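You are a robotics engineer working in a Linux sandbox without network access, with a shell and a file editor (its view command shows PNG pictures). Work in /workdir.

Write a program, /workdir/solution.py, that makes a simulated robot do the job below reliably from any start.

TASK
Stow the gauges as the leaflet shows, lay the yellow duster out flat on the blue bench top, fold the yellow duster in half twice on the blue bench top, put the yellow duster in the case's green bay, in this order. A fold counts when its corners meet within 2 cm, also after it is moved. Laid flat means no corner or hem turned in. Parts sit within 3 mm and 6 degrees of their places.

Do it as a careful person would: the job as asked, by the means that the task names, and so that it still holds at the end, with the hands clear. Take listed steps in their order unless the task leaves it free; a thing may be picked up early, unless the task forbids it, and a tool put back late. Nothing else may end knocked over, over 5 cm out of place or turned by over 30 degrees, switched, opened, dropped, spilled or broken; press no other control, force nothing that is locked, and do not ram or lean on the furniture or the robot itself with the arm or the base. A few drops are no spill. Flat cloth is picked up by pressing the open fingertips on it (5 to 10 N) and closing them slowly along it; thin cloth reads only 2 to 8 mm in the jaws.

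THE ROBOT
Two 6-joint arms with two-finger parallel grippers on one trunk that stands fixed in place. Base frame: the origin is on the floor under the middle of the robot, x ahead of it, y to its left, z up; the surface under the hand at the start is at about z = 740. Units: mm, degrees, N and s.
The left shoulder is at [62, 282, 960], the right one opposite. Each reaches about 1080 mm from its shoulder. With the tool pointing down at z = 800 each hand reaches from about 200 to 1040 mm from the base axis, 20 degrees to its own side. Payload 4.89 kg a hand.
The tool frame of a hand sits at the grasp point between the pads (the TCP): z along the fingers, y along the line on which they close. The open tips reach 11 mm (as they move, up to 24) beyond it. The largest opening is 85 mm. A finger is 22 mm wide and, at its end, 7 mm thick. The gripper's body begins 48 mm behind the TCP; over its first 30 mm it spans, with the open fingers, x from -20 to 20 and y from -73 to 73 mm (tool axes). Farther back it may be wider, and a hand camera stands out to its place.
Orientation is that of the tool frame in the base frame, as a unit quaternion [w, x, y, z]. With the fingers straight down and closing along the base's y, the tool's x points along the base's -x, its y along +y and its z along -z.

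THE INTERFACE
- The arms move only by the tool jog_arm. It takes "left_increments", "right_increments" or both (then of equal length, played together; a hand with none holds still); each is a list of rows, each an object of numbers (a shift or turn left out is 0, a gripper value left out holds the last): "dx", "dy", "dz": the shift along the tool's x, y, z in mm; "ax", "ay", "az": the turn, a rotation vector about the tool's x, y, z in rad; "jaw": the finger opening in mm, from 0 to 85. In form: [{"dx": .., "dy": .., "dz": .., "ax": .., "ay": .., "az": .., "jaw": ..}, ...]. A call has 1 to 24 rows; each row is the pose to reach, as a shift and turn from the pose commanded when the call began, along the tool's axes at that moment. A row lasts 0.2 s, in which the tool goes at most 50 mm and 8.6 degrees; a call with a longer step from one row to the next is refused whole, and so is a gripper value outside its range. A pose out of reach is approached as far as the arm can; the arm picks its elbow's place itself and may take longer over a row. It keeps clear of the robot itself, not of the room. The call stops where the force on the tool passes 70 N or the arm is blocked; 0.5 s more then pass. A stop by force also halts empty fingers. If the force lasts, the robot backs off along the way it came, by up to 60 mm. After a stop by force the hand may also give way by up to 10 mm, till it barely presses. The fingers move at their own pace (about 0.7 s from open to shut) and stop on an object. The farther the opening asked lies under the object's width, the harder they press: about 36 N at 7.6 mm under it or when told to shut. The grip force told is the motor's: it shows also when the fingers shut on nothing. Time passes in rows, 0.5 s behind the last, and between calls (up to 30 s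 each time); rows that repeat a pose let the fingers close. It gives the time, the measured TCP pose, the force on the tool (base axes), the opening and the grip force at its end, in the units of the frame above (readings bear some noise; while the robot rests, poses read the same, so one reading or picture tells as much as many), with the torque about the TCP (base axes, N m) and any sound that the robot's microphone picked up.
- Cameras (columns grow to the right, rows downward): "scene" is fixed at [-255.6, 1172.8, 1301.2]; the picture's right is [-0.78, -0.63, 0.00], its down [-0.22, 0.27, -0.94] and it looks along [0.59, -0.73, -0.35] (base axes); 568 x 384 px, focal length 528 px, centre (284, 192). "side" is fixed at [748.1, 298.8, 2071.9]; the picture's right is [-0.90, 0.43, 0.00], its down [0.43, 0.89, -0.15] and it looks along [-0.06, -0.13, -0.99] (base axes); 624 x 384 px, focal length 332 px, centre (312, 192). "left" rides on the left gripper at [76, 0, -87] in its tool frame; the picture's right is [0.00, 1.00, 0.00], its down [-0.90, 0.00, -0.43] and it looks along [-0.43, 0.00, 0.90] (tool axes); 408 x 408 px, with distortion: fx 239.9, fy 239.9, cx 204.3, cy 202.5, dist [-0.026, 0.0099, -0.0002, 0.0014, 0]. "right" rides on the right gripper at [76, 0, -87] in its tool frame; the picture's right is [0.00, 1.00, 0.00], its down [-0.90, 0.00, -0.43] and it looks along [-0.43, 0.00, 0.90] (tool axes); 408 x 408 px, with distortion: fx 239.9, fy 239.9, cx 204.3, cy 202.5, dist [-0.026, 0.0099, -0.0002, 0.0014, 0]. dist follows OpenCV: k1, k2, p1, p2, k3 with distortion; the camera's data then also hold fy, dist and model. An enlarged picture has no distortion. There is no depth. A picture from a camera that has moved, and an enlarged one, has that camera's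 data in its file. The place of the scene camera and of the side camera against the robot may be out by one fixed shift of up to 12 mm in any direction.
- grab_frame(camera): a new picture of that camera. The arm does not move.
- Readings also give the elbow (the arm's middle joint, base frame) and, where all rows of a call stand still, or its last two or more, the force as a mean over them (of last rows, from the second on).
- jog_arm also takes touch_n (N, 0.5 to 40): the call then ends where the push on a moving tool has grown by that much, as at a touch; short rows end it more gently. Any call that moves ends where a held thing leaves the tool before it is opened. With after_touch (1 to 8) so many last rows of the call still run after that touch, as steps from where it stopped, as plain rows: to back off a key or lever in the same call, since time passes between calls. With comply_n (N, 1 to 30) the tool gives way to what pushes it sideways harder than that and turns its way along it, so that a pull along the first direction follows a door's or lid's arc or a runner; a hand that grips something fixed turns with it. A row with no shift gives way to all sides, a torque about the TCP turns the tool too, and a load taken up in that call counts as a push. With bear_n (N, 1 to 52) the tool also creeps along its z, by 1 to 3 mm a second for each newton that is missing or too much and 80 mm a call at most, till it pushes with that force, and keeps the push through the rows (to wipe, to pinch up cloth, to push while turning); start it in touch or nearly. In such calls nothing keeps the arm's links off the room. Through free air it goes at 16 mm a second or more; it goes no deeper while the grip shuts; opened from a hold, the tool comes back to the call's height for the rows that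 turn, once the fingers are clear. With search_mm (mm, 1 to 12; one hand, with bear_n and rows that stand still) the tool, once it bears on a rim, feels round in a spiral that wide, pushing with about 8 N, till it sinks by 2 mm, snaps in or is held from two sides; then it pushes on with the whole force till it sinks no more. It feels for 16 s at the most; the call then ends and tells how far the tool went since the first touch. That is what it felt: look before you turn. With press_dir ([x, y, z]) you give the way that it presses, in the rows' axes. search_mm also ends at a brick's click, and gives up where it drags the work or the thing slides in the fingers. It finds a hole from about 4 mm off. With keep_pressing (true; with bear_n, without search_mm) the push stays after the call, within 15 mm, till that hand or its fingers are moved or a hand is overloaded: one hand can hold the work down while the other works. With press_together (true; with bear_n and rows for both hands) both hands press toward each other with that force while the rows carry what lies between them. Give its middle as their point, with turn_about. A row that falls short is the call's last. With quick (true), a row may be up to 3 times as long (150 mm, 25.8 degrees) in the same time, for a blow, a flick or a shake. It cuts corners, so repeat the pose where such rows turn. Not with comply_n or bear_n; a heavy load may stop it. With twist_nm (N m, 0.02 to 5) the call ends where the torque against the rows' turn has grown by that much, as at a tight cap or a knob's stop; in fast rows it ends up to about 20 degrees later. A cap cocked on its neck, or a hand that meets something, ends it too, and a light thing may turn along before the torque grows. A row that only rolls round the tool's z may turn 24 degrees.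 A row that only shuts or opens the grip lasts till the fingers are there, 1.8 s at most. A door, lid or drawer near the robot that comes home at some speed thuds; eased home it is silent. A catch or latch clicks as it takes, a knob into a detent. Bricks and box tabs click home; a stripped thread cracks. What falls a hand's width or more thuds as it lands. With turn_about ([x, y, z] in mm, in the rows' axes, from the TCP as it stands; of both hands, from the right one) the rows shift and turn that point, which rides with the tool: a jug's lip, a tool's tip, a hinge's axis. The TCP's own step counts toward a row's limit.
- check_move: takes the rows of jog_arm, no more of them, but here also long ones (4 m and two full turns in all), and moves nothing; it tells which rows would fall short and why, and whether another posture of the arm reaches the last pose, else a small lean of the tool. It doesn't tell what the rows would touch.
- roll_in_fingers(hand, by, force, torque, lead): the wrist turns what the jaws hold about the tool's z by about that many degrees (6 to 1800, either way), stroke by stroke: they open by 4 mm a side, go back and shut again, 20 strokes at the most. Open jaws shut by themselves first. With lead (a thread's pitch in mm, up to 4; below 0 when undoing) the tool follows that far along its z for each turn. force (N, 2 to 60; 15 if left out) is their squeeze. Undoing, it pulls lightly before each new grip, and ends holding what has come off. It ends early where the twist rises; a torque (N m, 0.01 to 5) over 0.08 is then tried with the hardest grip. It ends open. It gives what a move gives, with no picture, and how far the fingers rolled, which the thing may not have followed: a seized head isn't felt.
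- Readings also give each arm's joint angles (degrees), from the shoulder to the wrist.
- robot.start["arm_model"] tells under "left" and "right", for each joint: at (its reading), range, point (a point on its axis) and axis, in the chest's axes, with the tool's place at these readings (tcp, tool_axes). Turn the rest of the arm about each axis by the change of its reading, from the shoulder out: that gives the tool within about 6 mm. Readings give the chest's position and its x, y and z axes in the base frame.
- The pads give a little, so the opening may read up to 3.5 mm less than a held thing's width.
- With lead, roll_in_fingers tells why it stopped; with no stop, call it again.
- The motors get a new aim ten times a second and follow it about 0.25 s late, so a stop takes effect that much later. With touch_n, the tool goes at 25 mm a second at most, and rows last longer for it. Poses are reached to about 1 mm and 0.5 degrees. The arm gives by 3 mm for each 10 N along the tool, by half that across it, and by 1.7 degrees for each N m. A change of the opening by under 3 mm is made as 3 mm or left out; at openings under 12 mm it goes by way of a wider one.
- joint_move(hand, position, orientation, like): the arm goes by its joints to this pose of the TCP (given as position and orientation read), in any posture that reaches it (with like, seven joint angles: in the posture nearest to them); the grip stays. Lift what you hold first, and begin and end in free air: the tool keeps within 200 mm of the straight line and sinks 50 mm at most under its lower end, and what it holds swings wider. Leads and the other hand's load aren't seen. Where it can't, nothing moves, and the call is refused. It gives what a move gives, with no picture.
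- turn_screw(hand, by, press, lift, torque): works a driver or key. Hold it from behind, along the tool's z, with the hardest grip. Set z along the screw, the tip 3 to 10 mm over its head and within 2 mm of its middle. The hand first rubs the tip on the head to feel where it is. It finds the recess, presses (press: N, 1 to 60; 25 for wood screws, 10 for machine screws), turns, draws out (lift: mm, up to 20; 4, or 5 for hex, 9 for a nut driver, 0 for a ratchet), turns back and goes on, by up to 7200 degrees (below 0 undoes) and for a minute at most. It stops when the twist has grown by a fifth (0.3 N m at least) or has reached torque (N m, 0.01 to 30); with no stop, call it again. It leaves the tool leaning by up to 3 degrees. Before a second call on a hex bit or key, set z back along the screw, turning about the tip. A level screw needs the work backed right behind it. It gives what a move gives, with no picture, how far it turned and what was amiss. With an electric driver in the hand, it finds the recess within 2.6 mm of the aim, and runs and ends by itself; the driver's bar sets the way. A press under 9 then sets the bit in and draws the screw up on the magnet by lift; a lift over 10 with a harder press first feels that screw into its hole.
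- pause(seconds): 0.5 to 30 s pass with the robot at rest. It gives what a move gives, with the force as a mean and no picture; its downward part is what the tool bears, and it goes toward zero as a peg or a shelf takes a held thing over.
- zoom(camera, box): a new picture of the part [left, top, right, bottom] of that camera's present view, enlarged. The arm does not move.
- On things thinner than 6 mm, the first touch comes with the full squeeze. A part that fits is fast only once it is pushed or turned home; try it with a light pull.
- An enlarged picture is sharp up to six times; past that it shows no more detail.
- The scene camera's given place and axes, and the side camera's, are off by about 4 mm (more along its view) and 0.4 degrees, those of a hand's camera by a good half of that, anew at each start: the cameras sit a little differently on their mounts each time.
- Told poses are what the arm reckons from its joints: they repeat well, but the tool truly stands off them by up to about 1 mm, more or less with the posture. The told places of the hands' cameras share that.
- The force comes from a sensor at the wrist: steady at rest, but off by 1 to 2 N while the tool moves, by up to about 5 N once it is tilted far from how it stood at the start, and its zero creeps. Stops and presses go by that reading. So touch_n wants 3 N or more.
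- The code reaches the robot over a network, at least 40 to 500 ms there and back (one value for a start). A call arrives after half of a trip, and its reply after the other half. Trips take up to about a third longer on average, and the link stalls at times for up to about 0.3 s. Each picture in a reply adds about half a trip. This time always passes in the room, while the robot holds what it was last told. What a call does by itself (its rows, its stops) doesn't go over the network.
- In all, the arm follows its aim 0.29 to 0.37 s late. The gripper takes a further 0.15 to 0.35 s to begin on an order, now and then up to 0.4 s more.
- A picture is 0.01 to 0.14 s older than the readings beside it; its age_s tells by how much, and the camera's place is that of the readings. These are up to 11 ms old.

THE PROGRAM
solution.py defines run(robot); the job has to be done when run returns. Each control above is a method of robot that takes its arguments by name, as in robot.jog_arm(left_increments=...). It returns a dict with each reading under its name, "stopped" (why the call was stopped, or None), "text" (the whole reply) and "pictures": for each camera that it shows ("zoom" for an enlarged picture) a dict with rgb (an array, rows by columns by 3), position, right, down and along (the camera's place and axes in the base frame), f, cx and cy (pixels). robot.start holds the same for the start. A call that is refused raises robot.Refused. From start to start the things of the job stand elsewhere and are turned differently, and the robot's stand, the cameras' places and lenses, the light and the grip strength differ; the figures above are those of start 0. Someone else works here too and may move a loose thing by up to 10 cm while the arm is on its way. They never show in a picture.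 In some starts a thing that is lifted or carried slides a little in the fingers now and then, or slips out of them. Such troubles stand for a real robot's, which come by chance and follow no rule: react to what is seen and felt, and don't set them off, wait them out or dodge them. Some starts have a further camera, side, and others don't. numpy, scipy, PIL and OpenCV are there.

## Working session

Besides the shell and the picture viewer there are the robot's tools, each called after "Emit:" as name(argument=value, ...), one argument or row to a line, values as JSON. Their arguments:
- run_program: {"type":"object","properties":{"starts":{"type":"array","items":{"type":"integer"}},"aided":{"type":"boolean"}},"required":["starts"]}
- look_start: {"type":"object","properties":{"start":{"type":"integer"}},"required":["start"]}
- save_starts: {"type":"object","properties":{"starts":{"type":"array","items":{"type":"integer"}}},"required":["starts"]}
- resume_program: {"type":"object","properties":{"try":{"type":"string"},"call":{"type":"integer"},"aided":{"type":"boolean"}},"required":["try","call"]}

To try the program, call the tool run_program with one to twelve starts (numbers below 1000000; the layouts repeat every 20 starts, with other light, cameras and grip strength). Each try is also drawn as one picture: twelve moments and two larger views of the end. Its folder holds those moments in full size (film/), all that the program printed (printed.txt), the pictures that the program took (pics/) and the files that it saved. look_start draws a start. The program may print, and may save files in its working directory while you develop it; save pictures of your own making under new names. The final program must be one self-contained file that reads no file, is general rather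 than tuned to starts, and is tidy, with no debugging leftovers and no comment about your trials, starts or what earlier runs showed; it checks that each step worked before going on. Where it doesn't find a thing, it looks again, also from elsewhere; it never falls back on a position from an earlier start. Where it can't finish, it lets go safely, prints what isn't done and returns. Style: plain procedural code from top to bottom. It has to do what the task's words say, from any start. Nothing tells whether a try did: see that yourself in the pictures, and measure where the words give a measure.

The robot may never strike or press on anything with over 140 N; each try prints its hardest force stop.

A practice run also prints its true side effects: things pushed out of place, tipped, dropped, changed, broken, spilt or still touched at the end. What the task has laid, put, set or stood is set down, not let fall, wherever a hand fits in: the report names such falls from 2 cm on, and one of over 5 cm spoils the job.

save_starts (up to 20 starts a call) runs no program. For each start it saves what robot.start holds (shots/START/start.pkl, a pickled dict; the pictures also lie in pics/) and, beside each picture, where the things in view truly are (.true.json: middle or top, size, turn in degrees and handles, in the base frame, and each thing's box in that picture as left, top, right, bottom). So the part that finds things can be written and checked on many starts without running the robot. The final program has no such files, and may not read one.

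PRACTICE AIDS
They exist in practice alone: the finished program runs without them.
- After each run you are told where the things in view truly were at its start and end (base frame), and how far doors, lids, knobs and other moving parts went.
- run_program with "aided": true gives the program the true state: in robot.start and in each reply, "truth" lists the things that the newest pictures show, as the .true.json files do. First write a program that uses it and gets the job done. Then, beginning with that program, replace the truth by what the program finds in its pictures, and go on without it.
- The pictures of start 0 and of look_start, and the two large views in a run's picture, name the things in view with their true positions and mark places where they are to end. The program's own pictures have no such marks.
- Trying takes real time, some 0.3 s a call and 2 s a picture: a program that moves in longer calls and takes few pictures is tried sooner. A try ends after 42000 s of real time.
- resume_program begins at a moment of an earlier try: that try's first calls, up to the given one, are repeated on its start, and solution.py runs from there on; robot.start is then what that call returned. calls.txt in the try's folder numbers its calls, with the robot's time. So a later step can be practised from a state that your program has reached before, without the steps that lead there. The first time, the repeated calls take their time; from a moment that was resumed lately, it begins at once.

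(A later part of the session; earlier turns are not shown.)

```bash
cd /workdir && cat src/50_gauges.py
```

```text
# ---------------------------------------------------------------- stowing the gauges

CARRY = BENCH + 68.0


def unhidden(rig, picture, outline, below_tcp):
    """The part of an outline that shows in the picture in front of the hand and what it holds."""
    frame, origin = axes(rig, "right"), position(rig, "right")
    eye, points = frame.T @ (picture["position"] - origin), (outline[:, :3] - origin) @ frame
    crossing = eye + (points - eye) * (below_tcp - eye[2]) / (points[:, 2:] - eye[2])
    pixels = project(picture, outline[:, :3])
    return outline[(crossing[:, 0] > 26) & (pixels.min(1) > 6) & (pixels.max(1) < picture["rgb"].shape[0] - 7)]


def fit_case(rig, picture, span, below_tcp=0.0):
    """The case's pose in the picture, looked for within span of where it was, or None."""
    model = case_outline(rig.filled)
    shown = unhidden(rig, picture, np.hstack([placed(model, rig.case), model]), below_tcp)[:, 6:]
    if len(shown) < 60:
        return None
    field = edge_field(picture, 1.3)
    _, pose = search(picture, field, lambda pose: placed(shown, pose), rig.case, span, 1.0,
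                     rig.case[2] + np.arange(-0.4, 0.41, 0.1) * span)
    pose, share = refine([picture], lambda pose: [(picture, placed(shown, pose))], pose)
    show("case", picture, placed(shown, pose))
    note("case", pose, share, len(shown))
    return pose if share > 0.55 else None


def calibrate(rig):
    """Finds how the right camera truly sits on its hand, from three views of the empty deck."""
    park(rig, "left")
    rig.camera_fix["right"] = np.zeros(6)
    pictures, points = [], []
    model = case_outline(rig.filled)
    for yaw, offset, height in ((-70.0, (95.0, 30.0), 190.0), (0.0, (125.0, 0.0), 150.0), (70.0, (95.0, -30.0), 190.0)):
        move(rig, "right", at_height(on_case(rig, offset), BENCH + height), downward(yaw), 85.0)
        picture = take_closeup(rig, "right", at_height(on_case(rig, (95.0, 0.0)), BENCH + DECK), 125.0)
        pose = fit_case(rig, picture, 12.0)
        if pose is None:
            return False
        shown = unhidden(rig, picture, np.hstack([placed(model, pose), model]), 0.0)
        pictures.append(picture)
        points.append((shown[:, 6:], project(picture, shown[:, :3])))

    def views_of(values):
        return [(corrected(picture, values[3:]), placed(shown, values[:3]))
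                for picture, (shown, _) in zip(pictures, points)]

    def misses(values):
        return np.concatenate([(project(picture, outline[:, :3]) - pixels).ravel() for (picture, outline), (_, pixels)
                               in zip(views_of(values), points)] + [values[3:] * [2, 2, 2, 20, 20, 20]])

    values = least_squares(misses, np.r_[pose, np.zeros(6)]).x
    values, share = refine(pictures, views_of, values, (2.5, 1.5), np.array([0, 0, 0, 0.2, 0.2, 0.2, 6, 6, 6]))
    note("calibration", values, share)
    if share < 0.6:
        return False
    rig.case, rig.camera_fix["right"] = values[:3], values[3:]
    return True


def find_everything(rig):
    for shift in (0.0, 45.0, -45.0):
        if survey(rig, shift) and (rig.camera_fix["right"].any() or calibrate(rig)):
            return
    raise Stuck("the case was not found")


def room_round(rig, points, apart_from):
    """The least horizontal gap between the points and whatever stands as high as they are."""
    xy, height = points[:, :2], points[:, 2] - BENCH
    local = np.abs((xy - rig.case[:2]) @ spin(UP, rig.case[2])[:2, :2]) - CASE_HALF
    gaps = [np.where(height < 34, np.hypot(*np.maximum(local, 0).T) + np.minimum(local.max(1), 0), 99.0)]
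    gaps.append(read_grid(rig.grid, rig.leaflet_gap, xy) + 0.3 * height - 4.0)
    for spot in rig.loose:
        if spot is not apart_from:
            radius, top = (GAUGES[spot.name].radius, GAUGES[spot.name].height) if spot.name else \
                (17.0 if spot.red else 24.0, 46.0)
            gaps.append(np.where(height < top + 4, np.hypot(*(xy - spot.xy).T) - radius, 99.0))
    return float(np.min(gaps))


def hand_hull(jaw):
    """Points on the outside of the hand at this opening, in the tool's frame."""
    sections = ((0, 11, 0), (0, 11, 7), (25, 11, 11), (36, 14, 22), (50, 18, 36), (75, 20, 45))
    points = [(x * wide, side * (jaw / 2 + out), tip_reach(jaw) - back)
              for back, wide, out in sections for x in (-1, 0, 1) for side in (-1, 1)]
    return np.array(points + [(x, y, -95.0) for x in (-45, 100) for y in (-45, 45)] + [(-45, 0, -200.0)], float)


def plan_grip(rig, spot, xy, yaw):
    """The roomiest way to take a standing gauge at this pose; the right hand, upright, where it can."""
    kind = GAUGES[spot.name]
    if kind.shape == "vee":
        ways = [(wrap(yaw + turn, 180.0), width) for turn, width in ((0.0, 28.0), (90.0, 36.0))]
    else:
        ways = [(turn, kind.grip) for turn in np.arange(-90.0, 91.0, 15.0)]
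    best = None
    for hand in HANDS:
        for pitch in (0.0, -12.0, -24.0):
            for turn_by, width in ways:
                turn = downward(turn_by, pitch)
                tips = BENCH + kind.tips + 11.0 * np.sin(np.radians(-pitch))
                place = at_height(xy, tips) - turn[:, 2] * tip_reach(width)
                if stretch(hand, place + 60.0 * UP, turn) > 0.965:
                    continue
                room = room_round(rig, place + hand_hull(width + 10.0) @ turn.T, spot)
                direct = hand == "right" and pitch == 0.0
                merit = 3 * min(room, 4.0) + min(room, 12.0) + 9 * direct + pitch / 8 - abs(turn_by) / 45 - 3 * (width > kind.grip)
                if best is None or merit > best.merit:
                    best = SimpleNamespace(hand=hand, place=place, turn=turn, width=width, direct=direct, merit=merit,
                                           room=room, pitch=pitch, yaw=turn_by)
    return best


def hover_over(rig, xy):
    """Brings the camera of the hand that suits best over this point; gives that hand."""
    hand = "right" if stretch("right", at_height(xy, BENCH + 90), downward()) < 0.965 \
        else min(HANDS, key=lambda hand: length(xy - ARM_BASE[hand]))
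    place = at_height(xy, BENCH + 140.0)
    while stretch(hand, place, downward()) > 0.965:
        place[:2] -= 10.0 * unit(place[:2] - ARM_BASE[hand])
    park(rig, other(hand))
    travel(rig, hand, place, downward(), 85.0)
    return hand


def travel(rig, hand, place, turn, jaw=None):
    """Goes to the pose by way of the higher of its height and the present one."""
    here = position(rig, hand)
    route = [(place, turn, jaw)]
    if here[2] < place[2] - 10:
        route.insert(0, (at_height(here, place[2]), axes(rig, hand), None))
    elif here[2] > place[2] + 10 and length((place - here)[:2]) > 30:
        route.insert(0, (at_height(place, min(here[2], place[2] + 60)), turn, jaw))
    if follow(rig, {hand: route}):
        raise Stuck("the arm met something on its way")


def forget(rig, spot):
    rig.loose = [known for known in rig.loose if known is not spot]


def inspect(rig, spot):
    """Looks closely at a loose thing and at what stands round it; tells whether it is a standing gauge."""
    hand = hover_over(rig, spot.xy)
    for radius in (75.0, 150.0):
        picture = take_closeup(rig, hand, at_height(spot.xy, BENCH + 20), radius)
        seen = spot_gauges(rig, picture, make_grid(spot.xy - radius, spot.xy + radius, 1.0))
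        rest = [known for known in rig.loose if known is not spot]
        fresh = [new for new in seen if all(length(new.xy - known.xy) > 20 for known in rest)]
        fresh.sort(key=lambda new: length(new.xy - spot.xy))
        rig.loose += fresh[1:]
        if not fresh:
            continue
        moved = length(fresh[0].xy - spot.xy) > 25
        spot.xy, spot.red = fresh[0].xy, fresh[0].red
        if moved or radius > 75.0:
            hand = hover_over(rig, spot.xy)
            picture = take_closeup(rig, hand, at_height(spot.xy, BENCH + 20), 75.0)
        found = identify(picture, spot)
        if found:
            spot.name, spot.xy, spot.yaw = found[0], found[1][:2], found[1][2]
        return bool(found)
    forget(rig, spot)
    return False


def see_held(rig, held):
    """Measures how the gauge sits in the fingers; gives how far it has shifted there, or None if it is not seen."""
    kind, hand = GAUGES[held.name], held.hand
    origin, frame = position(rig, hand), axes(rig, hand)
    middle = np.array([0.0, 0.0, kind.height - 8.0])
    picture = take_closeup(rig, hand, origin + frame @ (held.foot + held.turn @ middle), 42.0)
    model = gauge_outline(held.name, bearing(held.turn.T @ (CAMERA_AT - held.foot)))
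    model = np.hstack([model[:, :3] @ held.turn.T + held.foot, model[:, 3:] @ held.turn.T])
    model = model[(np.abs(model[:, 1]) < held.width / 2 - 1.2) | (model[:, 0] > 16)]
    pivot = np.array([0.0, 0.0, 12.0])

    def shifted(values):
        tilt = spin([0, 1, 0], values[3])
        return np.hstack([((model[:, :3] - pivot) @ tilt.T + pivot + values[:3]) @ frame.T + origin,
                          model[:, 3:] @ tilt.T @ frame.T])

    field = edge_field(picture, 2.0)
    shifts = np.stack(np.meshgrid(np.arange(-8.0, 8.1, 0.4), np.arange(-3.0, 3.1, 0.5), 0.0), -1).reshape(-1, 3)
    start = np.r_[shifts[match(picture, field, shifted(np.zeros(4)), shifts @ frame.T).argmax()], 0.0]
    free, free_share = refine([picture], lambda values: [(picture, shifted(values))], start, (6.0, 4.0, 2.5))
    values, share = refine([picture], lambda values: [(picture, shifted(values))], start, (6.0, 4.0, 2.5),
                           np.array([0.02, 0.02, 50.0, 50.0]))
    show("held", picture, shifted(values), shifted(free))
    note("held", held.name, "w", opening(rig, hand), values, share, match(picture, field, shifted(values)), "free", free, free_share)
    tilt = spin([0, 1, 0], values[3])
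    held.foot, held.turn = tilt @ (held.foot - pivot) + pivot + values[:3], tilt @ held.turn
    return length(values[:3])


def take_gauge(rig, spot):
    """Grips the standing gauge and lifts it; gives what is held, or None."""
    grip = plan_grip(rig, spot, spot.xy, spot.yaw)
    if grip is None or grip.room < -2.0:
        raise Stuck("the " + spot.name + " cannot be reached")
    note("grip", spot.name, grip.hand, grip.yaw, grip.pitch, grip.width, grip.room)
    hand = grip.hand
    park(rig, other(hand))
    above = at_height(grip.place, BENCH + 54.0 + tip_reach(grip.width))
    travel(rig, hand, above, grip.turn, grip.width + 10.0)
    if not move(rig, hand, grip.place, grip.turn, step=5.0, touch_n=4.0):
        set_jaws(rig, [hand], grip.width - 9.0)
        if abs(opening(rig, hand) - grip.width + 1.0) < 3.0:
            origin, frame = position(rig, hand), axes(rig, hand)
            along = spin(UP, spot.yaw)[:, 0] @ frame
            yaw = grip.yaw + (0.0 if abs(along[0]) > abs(along[1]) else 90.0)
            held = SimpleNamespace(name=spot.name, hand=hand, width=grip.width, direct=grip.direct, pitch=grip.pitch,
                                   foot=frame.T @ (at_height(spot.xy, BENCH) - origin) * [1, 0, 1],
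                                   turn=frame.T @ spin(UP, yaw))
            if see_held(rig, held) is not None:
                forget(rig, spot)
                move(rig, hand, origin + (CARRY - BENCH) * UP, grip.turn, step=25.0)
                return held
    note("grip failed", opening(rig, hand), rig.reading["stopped"])
    set_jaws(rig, [hand], grip.width + 10.0)
    move(rig, hand, above, grip.turn)
    return None


def pose_for(held, foot, yaw):
    """The tool's pose that stands the held gauge upright with its foot at this point."""
    turn = spin(UP, yaw) @ held.turn.T
    return foot - turn @ held.foot, turn


def upright_yaw(held, wanted, period):
    """The gauge's yaw, a whole number of periods from wanted, that keeps the hand's own nearest to zero."""
    natural = bearing((downward(0.0, held.pitch) @ held.turn)[:, 0])
    return natural + wrap(wanted - natural, period)


def let_go(rig, held):
    set_jaws(rig, [held.hand], held.width + 7.0)
    move(rig, held.hand, at_height(position(rig, held.hand), BENCH + 100.0), step=25.0)


def free_place(rig, near, hands):
    """A bare place on the bench, near the given one, that the hands reach with ease."""
    grid = rig.grid
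    taken = ~rig.bench | rig.leaflet | rig.duster_area | polygon_mask(grid, case_corners(rig))
    gap = distance_to(grid, taken)
    for spot in rig.loose:
        gap = np.minimum(gap, np.linalg.norm(grid.xy - spot.xy, axis=2) - 24.0)
    beyond = np.max([np.linalg.norm(grid.xy - ARM_BASE[hand], axis=2) for hand in hands], axis=0) - 840.0
    merit = np.minimum(gap, 60.0) - np.maximum(beyond, 0.0) - 0.03 * np.linalg.norm(grid.xy - near, axis=2)
    return grid.xy.reshape(-1, 2)[merit.argmax()]


def set_down(rig, held):
    """Stands the held gauge on a free place that the right hand reaches."""
    hand = held.hand
    xy = free_place(rig, position(rig, hand)[:2], {hand, "right"})
    yaw = upright_yaw(held, 0.0, 1e-3)
    place, turn = pose_for(held, at_height(xy, BENCH), yaw)
    follow(rig, {hand: [(place + (CARRY - BENCH) * UP, turn, None), (place + 14.0 * UP, turn, None)]}, 35.0)
    move(rig, hand, place - 10.0 * UP, turn, step=2.5, touch_n=4.0)
    let_go(rig, held)
    rig.loose.append(SimpleNamespace(xy=xy, red=GAUGES[held.name].shape == "plug", name=held.name, yaw=yaw, misses=0))


def insert(rig, held):
    """Carries the held gauge to its seat and puts it in; tells whether it is home."""
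    kind = GAUGES[held.name]
    seat = next(seat for seat in kind.seats if seat not in rig.filled)
    period = 180.0 if kind.shape == "vee" else 90.0 if False else 1e-3
    yaw = upright_yaw(held, rig.case[2] + 90.0, period)
    lookout = (max(seat[0], 125.0), seat[1]) if held.width != 28.0 else seat
    place, turn = pose_for(held, at_height(on_case(rig, lookout), CARRY), yaw)
    move(rig, "right", place, turn, step=35.0)
    see_held(rig, held)
    picture = take_closeup(rig, "right", position(rig, "right") * [1, 1, 0] + (BENCH + DECK) * UP + 60.0 * turn[:, 0], 95.0)
    pose = fit_case(rig, picture, 4.0, held.foot[2])
    if pose is None:
        return False
    rig.case = pose
    yaw = upright_yaw(held, rig.case[2] + 90.0, period)
    home, turn = pose_for(held, at_height(on_case(rig, seat), BENCH + kind.foot), yaw)
    entry = home + (16.0 if kind.shape == "ring" else 15.0) * UP
    follow(rig, {"right": [(at_height(home, position(rig, "right")[2]), turn, None), (entry, turn, None)]}, 20.0)
    settle(rig, "right", entry, turn)
    note("entry", position(rig, "right") - entry)
    move(rig, "right", home - 3.0 * UP, turn, step=2.0, touch_n=5.0)
    note("touch", position(rig, "right") - home, rig.reading["right_ft_force"], rig.reading["stopped"])
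    if position(rig, "right")[2] > home[2] + 2.5:
        jog(rig, {"right": [(position(rig, "right"), axes(rig, "right"), None)] * 2}, bear_n=12.0, search_mm=2.5)
        note("search", position(rig, "right") - home, rig.reading["right_ft_force"], rig.reading["stopped"])
    if position(rig, "right")[2] > home[2] + 2.5:
        move(rig, "right", at_height(position(rig, "right"), home[2] + CARRY - BENCH - kind.foot), step=20.0)
        return False
    let_go(rig, held)
    rig.filled.append(seat)
    return True


def stow_gauges(rig):
    find_everything(rig)
    for shapes in LEAFLET_STEPS:
        for _ in range(20):
            wanted = [name for name, kind in GAUGES.items()
                      if kind.shape in shapes and any(seat not in rig.filled for seat in kind.seats)]
            if not wanted:
                break
            likely = [spot for spot in rig.loose if spot.misses < 2
                      and (spot.name in wanted if spot.name else spot.red == ("plug" in shapes))]
            if not likely:
                find_everything(rig)
                continue
            spot = min(likely, key=lambda spot: (spot.misses, spot.name is None, -spot.xy[1]))
            if not inspect(rig, spot):
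                spot.misses += 1
            elif spot.name in wanted:
                held = take_gauge(rig, spot)
                if held and not (held.direct and insert(rig, held)):
                    set_down(rig, held)
        else:
            raise Stuck("not stowed: " + ", ".join(wanted))
```

```bash
cd /workdir && cat src/60_outline.py src/70_spread.py src/80_fold.py
```

```text
# ---------------------------------------------------------------- the duster's outline

SIDE = 285.0


def left_of(direction):
    return np.array([-direction[1], direction[0]])


def trace(grid, mask):
    """The mask's outline, anticlockwise, with a point every millimetre."""
    contours, _ = cv2.findContours(mask.astype(np.uint8), cv2.RETR_EXTERNAL, cv2.CHAIN_APPROX_NONE)
    columns, rows = max(contours, key=len)[:, 0].T
    points = ndimage.gaussian_filter1d(grid.xy[rows, columns], 1.2, axis=0, mode="wrap")
    if cv2.contourArea(points.astype(np.float32), True) < 0:
        points = points[::-1]
    points = np.vstack([points, points[:1]])
    way = np.r_[0.0, np.cumsum(np.linalg.norm(np.diff(points, axis=0), axis=1))]
    return np.stack([np.interp(np.arange(0.0, way[-1] - 0.5), way, points[:, k]) for k in (0, 1)], -1)


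def stretch_of(outline, first, last):
    return outline[np.arange(first, last + 1) % len(outline)]


def bends(outline, reach):
    """By how many degrees the outline turns left at each of its points."""
    ahead, behind = np.roll(outline, -reach, 0) - outline, outline - np.roll(outline, reach, 0)
    return wrap(np.degrees(np.arctan2(ahead[:, 1], ahead[:, 0]) - np.arctan2(behind[:, 1], behind[:, 0])))


def straight_line(points):
    """A point on the line through the points, its direction, and how far the points stray from it."""
    middle = points.mean(0)
    direction = np.linalg.svd(points - middle, full_matrices=False)[2][0]
    direction = direction * np.sign(direction @ (points[-1] - points[0]))
    return middle, direction, float(np.abs((points - middle) @ left_of(direction)).max())


def free_corners(outline):
    """The sharp right angles between straight hems, in their order along the outline."""
    bend = bends(outline, 10)
    corners = []
    for index in np.flatnonzero((bend > 55) & (bend == ndimage.maximum_filter1d(bend, 31, mode="wrap"))):
        before, incoming, stray_in = straight_line(stretch_of(outline, index - 45, index - 5))
        after, outgoing, stray_out = straight_line(stretch_of(outline, index + 5, index + 45))
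        if abs(wrap(bearing(outgoing) - bearing(incoming)) - 90) < 20 and max(stray_in, stray_out) < 3.0:
            xy = before + incoming * ((after - before) @ left_of(outgoing)) / (incoming @ left_of(outgoing))
            if length(xy - outline[index]) < 5.0:
                corners.append(SimpleNamespace(index=int(index), xy=xy))
    return corners


def read_duster(rig, picture, near):
    """The duster as the picture shows it from above, or None."""
    grid = make_grid(np.asarray(near) - 330.0, np.asarray(near) + 330.0, 1.0)
    image, seen = from_above(picture, grid, BENCH + 3.0)
    blueness, greenness = tints(image)
    core = largest(ndimage.binary_opening(is_yellow(image) & seen & (grid.xy[..., 0] > rig.front - 15), iterations=2))
    pale = seen & (blueness < -0.2) & (greenness - blueness > 0.2) & (greenness > -0.3) & (distance_to(grid, core) < 25)
    mask = ndimage.binary_fill_holes(largest(ndimage.binary_opening(pale)))
    if core.sum() < 3000:
        return None
    outline = trace(grid, mask)
    centre, sides, angle = fit_rectangle(outline)
    if sides[0] < sides[1]:
        sides, angle = sides[::-1], angle + 90.0
    return SimpleNamespace(picture=picture, grid=grid, mask=mask, outline=outline, corners=free_corners(outline),
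                           share=mask.sum() / SIDE ** 2, middle=grid.xy[mask].mean(0),
                           centre=centre, sides=sides, angle=wrap(angle, 180.0),
                           whole=not (ndimage.binary_dilation(mask, iterations=4) & ~ndimage.binary_erosion(seen)).any())


def lies_flat(duster):
    corners = np.array([corner.xy for corner in duster.corners])
    return len(corners) == 4 and duster.share > 0.96 \
        and np.linalg.norm(corners - np.roll(corners, 1, 0), axis=1).min() > SIDE - 12


def ragged_side(duster, combed):
    """The bearing of the side with the most cloth turned in; combed tells that the near side was just done."""
    clean = sum((unit(corner.xy - duster.middle) for corner in duster.corners), np.zeros(2))

    def need(way):
        extent = np.ptp(duster.outline @ heading(way))
        return (SIDE - extent) / 25.0 - 3.0 * clean @ heading(way) - 100.0 * (combed and abs(wrap(way - 180)) < 45)

    return max((duster.angle + 90.0 * k for k in range(4)), key=need)


# ---------------------------------------------------------------- spreading the duster

def tips_at(xy, z, turn, jaw):
    """The waypoint that has the middle between the fingertips at this place."""
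    return at_height(xy, z) - turn[:, 2] * tip_reach(jaw), turn, jaw


def lead(rig, routes, step=35.0):
    """Like follow, for a way that has to be free."""
    if max(stretch(hand, place, turn) for hand, route in routes.items() for place, turn, _ in route) > 0.985:
        raise Stuck("a place is out of reach")
    stopped = follow(rig, routes, step)
    if stopped:
        raise Stuck("an arm did not get through: " + stopped)


def beside_case(rig, gap):
    """The y that lies this far to the left of the case."""
    return case_corners(rig)[:, 1].max() + gap


def watch(rig, xy, radius):
    """A picture from above of what lies within radius of the point; the right hand takes it where it reaches."""
    height, turn = 2.3 * radius, downward()
    for hand, aside in (("right", 0.0), ("right", -0.25), ("left", 0.0)):
        place = at_height(xy + height * np.array([-0.177, aside]), BENCH + height) - turn @ CAMERA_AT
        if stretch(hand, place, turn) < 0.95 and (hand == "left" or place[1] < 230):
            break
    while stretch(hand, place, turn) > 0.95:
        place[:2] -= 10.0 * unit(place[:2] - ARM_BASE[hand])
    park(rig, other(hand))
    travel(rig, hand, place, turn, 85.0)
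    return take_closeup(rig, hand, at_height(xy, BENCH), 1.25 * radius)


def find_duster(rig, radius=215.0):
    """Looks for the duster where it was last, then all along the bench."""
    for xy in [rig.duster_at] + [np.array([rig.front + 200.0, y]) for y in (300.0, 0.0, 550.0, -300.0)]:
        for attempt in range(3):
            picture = watch(rig, xy, radius)
            duster = read_duster(rig, picture, xy)
            if duster is None:
                break
            show_duster(picture, duster)
            if duster.whole or attempt == 2:
                rig.duster_at = duster.middle
                return duster
            xy, radius = duster.centre, min(radius + 40.0, 235.0)
    raise Stuck("the duster was not found")


def glide(rig, xy, legs, jaw=85.0):
    """Slides the duster under two fingertips pressed on it at xy; each leg is (place, turn since the start)."""
    yaw = float(np.clip(-legs[-1][1], -95.0, 95.0))
    places = [xy] + [place for place, _ in legs]
    hand = min(HANDS, key=lambda hand: max(length(place - ARM_BASE[hand]) for place in places) - 250 * (hand == "right"))
    park(rig, other(hand))
    travel(rig, hand, *tips_at(xy, BENCH + 80.0, downward(yaw), jaw))
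    lead(rig, {hand: [tips_at(xy, BENCH + 30.0, downward(yaw), jaw)]}, 20.0)
    follow(rig, {hand: [tips_at(xy, BENCH - 5.0, downward(yaw), jaw)]}, 5.0, touch_n=4.0)
    for place, angle in legs:
        turn = downward(yaw + angle)
        inside = rig.front + 22.0 + abs(turn[0, 1]) * jaw / 2
        target = np.array([max(place[0], inside), place[1], position(rig, hand)[2]])
        stopped = follow(rig, {hand: [(target, turn, None)] * 2}, 18.0, bear_n=4.0)
        note("glide", hand, position(rig, hand) - target, rig.reading[hand + "_ft_force"], stopped)
    lift(rig, [hand], BENCH + 110.0)


def press_point(duster, wanted):
    """The place nearest to the wanted one where both fingertips come down on cloth."""
    depth = distance_to(duster.grid, ~duster.mask)
    inner = duster.grid.xy[depth >= min(60.0, depth.max() - 2.0)]
    return inner[np.linalg.norm(inner - wanted, axis=1).argmin()]


def comb(rig, duster, way):
    """Turns that side of the duster to the bench's front edge, lets it hang over, and draws it back."""
    xy = press_point(duster, duster.centre - 40.0 * heading(way))
    angle = wrap(180.0 - way)
    y = beside_case(rig, 225.0)
    glide(rig, xy, [(np.array([rig.front + x, y]), angle) for x in (190.0, 0.0, 225.0)])
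    rig.duster_at = np.array([rig.front + 185.0, y])


# ---------------------------------------------------------------- folding the duster and putting it away
# A hold gives each hand its place to the left of the hold's middle and its axes; the jaws close along x.
# Positive tilt leans the wrists toward +x; yaw turns the whole hold about the vertical.

OVERHANG = 21.0
GRIP_GAP = 3.0
GRIP_TILT = -34.0


def two_hands(half):
    lean = 8.0 if half < 70 else 0.0
    return {"left": (half, downward(-90.0, -lean)), "right": (-half, downward(90.0, -lean))}


def station(hold, xy, z, tilt=0.0, jaw=0.0, yaw=0.0, apart=0.0):
    return {hand: tips_at(xy + np.sign(offset) * max(abs(offset), apart) * heading(yaw + 90.0), z,
                          spin(UP, yaw) @ spin([0, 1, 0], tilt) @ turn, jaw)
            for hand, (offset, turn) in hold.items()}


def by_hand(stations):
    return {hand: [each[hand] for each in stations] for hand in stations[0]}


def holding(rig, hold):
    note("holding", *[opening(rig, hand) for hand in hold])
    return all(opening(rig, hand) > 1.2 for hand in hold)


def release(rig, hold, xy, z, tilt, yaw=0.0, sweep=42.0):
    """Opens the jaws and draws them off the way they lean, so that the upper finger strokes the end down."""
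    away = np.sign(tilt) * heading(yaw)
    rise = np.sin(np.radians(abs(tilt))) / 2
    jog(rig, by_hand([station(hold, xy, z + jaw * rise, tilt, jaw, yaw) for jaw in (8, 14, 20, 26, 32, 32, 32, 32)]))
    lead(rig, by_hand([station(hold, xy + sweep * away, z + 32.0 * rise + 30.0 - sweep / 2, tilt * (1 - sweep / 120), 32.0, yaw),
                       station(hold, xy + (sweep + 10.0) * away, z + 80.0, tilt / 4, 32.0, yaw)]), 10.0)
    lead(rig, by_hand([station(hold, xy, 940.0, 0.0, 32.0, yaw, apart=140.0)]))


def fold_in_half(rig, duster):
    """Pinches up the flat duster's middle line, so that both halves hang, and lays them down together."""
    yaw, centre = wrap(duster.angle, 90.0), duster.centre
    width = np.ptp(duster.outline @ heading(yaw + 90.0))
    hold, span = two_hands(width / 2 - 16.0), 52.0
    lift(rig, HANDS, 960.0)
    lead(rig, by_hand([station(hold, centre, z, 0.0, span, yaw) for z in (920.0, 760.0)]))
    down = station(hold, centre, BENCH + 6.0, 0.0, span, yaw)
    lead(rig, by_hand([down]), 5.0)
    jog(rig, by_hand([down] * 6), bear_n=8.0)
    jaws = np.r_[np.arange(span, 0.0, -4.0), 0.0, 0.0, 0.0]
    jog(rig, {hand: [(position(rig, hand), down[hand][1], jaw) for jaw in jaws] for hand in HANDS}, bear_n=8.0)
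    lead(rig, by_hand([station(hold, centre, BENCH + 22.0, yaw=yaw)] * 3), 10.0)
    if not holding(rig, hold):
        lead(rig, by_hand([station(hold, centre, z, 0.0, span, yaw) for z in (755.0, 755.0, 755.0, 755.0, 940.0)]), 15.0)
        return
    crease = np.array([rig.front + 150.0, beside_case(rig, width / 2 + 32.0)])
    while stretch("right", *station(hold, crease + [8.0, 0.0], 790.0, 40.0)["right"][:2]) > 0.975:
        crease[0] -= 3.0
    edge = np.array([rig.front, crease[1]])
    lead(rig, by_hand([station(hold, centre, 925.0, yaw=yaw)] + [
        station(hold, edge + [x, 0.0], z, tilt) for x, z, tilt in ((-55, 925, 10), (-55, 845, 20), (0, 830, 35), (60, 800, 40))
    ] + [station(hold, crease - [35.0, 0.0], 772.0, 40.0), station(hold, crease, 756.0, 40.0)]), 16.0)
    release(rig, hold, crease, 756.0, 40.0)
    rig.duster_at = crease - [55.0, 0.0]


def measure_front(rig, duster):
    """Finds the bench's front edge to either side of the duster."""
    grid = make_grid((rig.front - 15.0, duster.centre[1] - 160.0), (rig.front + 15.0, duster.centre[1] + 160.0), 0.5)
    image, seen = from_above(duster.picture, grid, BENCH)
    bare = (seen & (read_grid(duster.grid, distance_to(duster.grid, duster.mask), grid.xy) > 10)).all(0)
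    if bare.sum() > 40:
        blue = np.median(image[:, bare, 2].astype(float) - image[:, bare, 0], axis=1)
        rig.front = float(grid.xy[ndimage.gaussian_filter1d(blue, 2.0, order=1).argmax(), 0, 0])
    note("front", rig.front, bare.sum())


def overhang(rig, duster, forward, radius):
    """Turns the folded duster's bearing forward to +x and slides its near end over the bench's edge.

    Gives the duster as it then lies, or None."""
    y = max(beside_case(rig, 98.0), -20.0)
    for attempt in range(4):
        way = wrap(duster.angle, 90.0) + (0.0 if attempt else forward)
        along = (duster.outline - duster.centre) @ heading(way)
        jut = rig.front - np.percentile(duster.outline[:, 0], 6.0)
        if attempt and abs(way) < 2.5 and abs(jut - OVERHANG) < 3.5 and abs(duster.centre[1] - y) < 8:
            return duster
        half = -np.percentile(along, 6.0)
        rig.duster_at = np.array([rig.front - OVERHANG + half, y])
        clear = np.array([rig.front + 170.0, y + 85.0])
        legs = [(clear, 0.0), (clear, -way)] if abs(way) > 10 else []
        glide(rig, duster.centre, legs + [(rig.duster_at, -way)])
        duster = find_duster(rig, radius)
        measure_front(rig, duster)
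    return None


def clamp_end(rig, hold, y):
    """Takes the end that juts over the bench's edge by its two faces; tells whether all the hands have it."""
    edge = np.array([rig.front - GRIP_GAP, y])

    def closing(jaw):
        return station(hold, edge, BENCH + 7.0 - min(jaw, 55.0) / 2 * np.sin(np.radians(-GRIP_TILT)), GRIP_TILT, jaw)

    lift(rig, HANDS, 960.0)
    lead(rig, by_hand([station(hold, edge + [x, 0.0], z, tilt, 85.0, apart=apart) for x, z, tilt, apart in
                       ((70, 950, 0, 140), (45, 880, -15, 0), (-6, 800, GRIP_TILT, 0), (-6, 745, GRIP_TILT, 0))]))
    lead(rig, by_hand([closing(85.0)]), 6.0)
    jog(rig, by_hand([closing(jaw) for jaw in np.r_[np.arange(85.0, 0.0, -6.0), np.zeros(6)]]))
    note("clamped", *[rig.reading[hand + "_ft_force"] for hand in hold])
    lead(rig, by_hand([station(hold, edge + [5.0, 0.0], BENCH + 25.0, GRIP_TILT)] * 3), 8.0)
    if holding(rig, hold):
        return True
    release(rig, hold, edge + [5.0, 0.0], BENCH + 20.0, GRIP_TILT, sweep=10.0)
    return False


def fold_again(rig, strip):
    """Carries the strip's overhanging end over to its far end."""
    hold = two_hands(48.0)
    y = strip.centre[1]
    near, far = np.percentile(strip.outline[:, 0], [6.0, 94.0])
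    if not clamp_end(rig, hold, y):
        return
    start = np.array([rig.front - GRIP_GAP, y])
    end = np.array([far - (start[0] - near) - 6.0, y + (far - near) / 2 * np.sin(np.radians(wrap(strip.angle, 180.0)))])
    lead(rig, by_hand([station(hold, start + share * (end - start), z, tilt) for share, z, tilt in
                       ((0.08, 790, -30), (0.27, 825, -18), (0.5, 840, 0), (0.73, 820, 13), (0.92, 780, 23), (1.0, 756, 25))]), 12.0)
    snap("down", at_height(end, 770), 130)
    release(rig, hold, end, 756.0, 25.0)
    rig.duster_at = np.array([far - 72.0, y])


def lay_in_bay(rig, packet):
    """Takes the folded duster beside its four corners, and draws it over the case's wall into the bay."""
    hold, aside = {"right": (0.0, downward(-90.0))}, 24.0
    yaw = rig.case[2] + 90.0
    end = on_case(rig, BAY_MIDDLE + [aside, -46.0])
    edge = np.array([rig.front, packet.centre[1] - aside])
    park(rig, "left")
    if not clamp_end(rig, hold, edge[1]):
        return
    lead(rig, by_hand([station(hold, edge + [x, 0.0], z, tilt) for x, z, tilt in ((10, 800, -34), (60, 895, -30))] + [
        station(hold, end + 205.0 * heading(yaw), 895.0, -30.0, yaw=yaw)]), 16.0)
    snap("hang", at_height(end + [0, 200], 830), 130)
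    lead(rig, by_hand([station(hold, end + offset * heading(yaw), z, tilt, yaw=yaw) for offset, z, tilt in
                       ((190, 870, -32), (135, 848, -38), (75, 824, -42))]), 11.0)
    snap("over", at_height(end + [0, 100], 800), 130)
    lead(rig, by_hand([station(hold, end + offset * heading(yaw), z, tilt, yaw=yaw) for offset, z, tilt in
                       ((26, 796, -42), (0, 768, -40))]), 11.0)
    release(rig, hold, end, 768.0, -40.0, yaw, sweep=16.0)
    rig.duster_at = on_case(rig, BAY_MIDDLE)
```

```bash
cd /workdir && cat dev/dbg.py dev/res.py dev/r_g.py dev/c1.py dev/build.sh dev/cb.sh dev/last.sh; ls; ls runs 2>/dev/null | tail -20
```

```text
np.set_printoptions(precision=2,suppress=True,linewidth=200)
_rig=[None]
def _f(a):
    if isinstance(a,(float,np.floating)): return round(float(a),2)
    if isinstance(a,tuple): return ' '.join(str(_f(b)) for b in a)
    if isinstance(a,str) and a.startswith('stopped in'): return a[:75]
    return a
_n=[0]; _truth=[None]
class _Count:
    def __init__(s,r): s.r=r
    def __getattr__(s,k):
        v=getattr(s.r,k)
        if k in('start','Refused'): return v
        def f(**kw):
            _n[0]+=1
            r=v(**kw)
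            _truth[0]=duster_truth(r) or _truth[0]
            return r
        return f
_log=open("log.txt","w",buffering=1)
def note(*a):
    print('[%d %.0fs]'%(_n[0],_rig[0].reading['time_s']),*[_f(x) for x in a],file=_log)
def make_rig(robot):
    rig=SimpleNamespace(robot=_Count(robot),reading=robot.start,camera_fix={h:np.zeros(6) for h in HANDS},filled=[],loose=[],grid=make_grid((200.,-800.),(1300.,800.),2.5))
    _rig[0]=rig
    P=robot.start.get("pictures") or {}
    rig.lenses={h:(P[h] if h in P else rig.robot.grab_frame(camera=h)["pictures"][h]) for h in HANDS}
    rig.scene=P["scene"] if "scene" in P else rig.robot.grab_frame(camera="scene")["pictures"]["scene"]
    if "left_position" not in rig.reading: rig.reading=rig.robot.pause(seconds=0.5)
    return rig
def show(tag,p,*outs):
    im=cv2.resize(p['rgb'],None,fx=1.5,fy=1.5,interpolation=cv2.INTER_CUBIC)
    for o,c in zip(outs,((0,255,0),(255,255,0),(255,0,255))):
        for u,v in project(p,np.asarray(o)[:,:3]): cv2.circle(im,(int((u+.5)*1.5),int((v+.5)*1.5)),1,c,-1)
    cv2.imwrite('d%03d_%s.jpg'%(_n[0],tag),im[...,::-1])

def duster_truth(reply):
    for t in reply.get('truth') or []:
        if 'duster' in t['name']: return t
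def snap(tag,centre,radius=300):
    rig=_rig[0]; p=rig.scene; c=np.asarray(centre,float)
    u,v=project(p,c); h=p['f']*radius/((c-p['position'])@p['along'])
    H,W=p['rgb'].shape[:2]; hw=int(min(h*1.3,W/2)); hh=int(min(h*.88,H/2))
    u=int(np.clip(u,hw,W-hw)); v=int(np.clip(v,hh,H-hh))
    r=rig.robot.zoom(camera='scene',box=[u-hw,v-hh,u+hw,v+hh])
    cv2.imwrite('d%03d_%s.jpg'%(_n[0],tag),r['pictures']['zoom']['rgb'][...,::-1])
    t=duster_truth(r)
    if t: note('TRUTH',tag,{k:v for k,v in t.items() if k not in('name','box','corners')})
    return t
def handsnap(tag,hand,radius=45):
    rig=_rig[0]
    p=take_closeup(rig,hand,position(rig,hand)+axes(rig,hand)[:,2]*20,radius)
    cv2.imwrite('d%03d_%s.jpg'%(_n[0],tag),p['rgb'][...,::-1])
def show_duster(p,d):
    half=max(d.sides[0]*0.72,110); res=half/200
    g=make_grid(d.centre-half,d.centre+half,res); im=from_above(p,g,BENCH+3)[0].copy()
    def px(q): return tuple(int(round(v)) for v in cell_of(g,q[:2])[::-1])
    for q in d.outline[::5]: cv2.circle(im,px(q),0,(255,0,255),-1)
    for c in d.corners: cv2.circle(im,px(c.xy),6,(255,0,0),2)
    cv2.imwrite('d%03d_top.jpg'%_n[0],im[::-1,::-1,::-1])
    note('duster',d.centre.round(1),d.sides.round(),d.angle,'share',d.share,'whole' if d.whole else 'CUT',len(d.corners),'FLAT' if lies_flat(d) else '',_truth[0] and (_truth[0]['lies_open'],str(np.array(_truth[0]['own_corners']).astype(int).tolist()).replace(' ','')))
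def resume_rig(robot,front,case,fix,at):
    rig=make_rig(robot); rig.front=front; rig.case=np.array(case,float); rig.camera_fix['right']=np.array(fix,float); rig.duster_at=np.array(at,float)
    return rig
def rig42(robot,at): return resume_rig(robot,310.,(511,-266,0),(-0.21,-1.3,-0.73,-0.37,-0.31,0.2),at)
def rig41(robot,at): return resume_rig(robot,410.,(616.7,-221.8,-.25),(0.92,1.56,1.54,0.04,-0.02,0.16),at)
def rig47(robot,at): return resume_rig(robot,360.,(562.8,-107.8,-1.7),(2.94,-0.89,2.73,-0.12,-0.05,0.24),at)
def rig51(robot,at): return resume_rig(robot,360.,(566.9,-168.5,0),(0.79,-3.32,0.16,-0.31,0.18,-0.26),at)
def run(robot):
    rig=make_rig(robot)
    try: stow_gauges(rig)
    except Stuck as e: print('STUCK',e)
    park(rig,'right'); park(rig,'left')
def run(robot):
    rig=rig47(robot,(553,99)); rig.front=353.5
    d=find_duster(rig,130)
    d=overhang(rig,d,180.,130.)
    lay_in_bay(rig,d)
    d=find_duster(rig,130)
#!/bin/bash
cd /workdir; cat src/*.py "$@" > solution.py; python3 -c "import ast;ast.parse(open('solution.py').read())" && wc -l solution.py
#!/bin/bash
cd /workdir; dev/build.sh dev/dbg.py dev/res.py dev/c1.py
#!/bin/bash
cd /workdir; d=$(ls -d runs/* | tail -1); echo $d; cut -c1-${W:-230} $d/log.txt; rm -f v/a.png; ls $d/d*.jpg >/dev/null 2>&1 && python3 dev/sheet.py v/a.png ${1:-5} ${2:-340} $d/d*.jpg; date
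dev
pics
runs
shots
solution.py
src
start0
v
032_start42
033_start42
034_start42
035_start42
036_start42
037_start42
038_start42
039_start42
040_start42
041_start42
042_start42
043_start47
044_start47
045_start47
046_start47
047_start47
048_start47
049_start47
050_start47
051_start47
```

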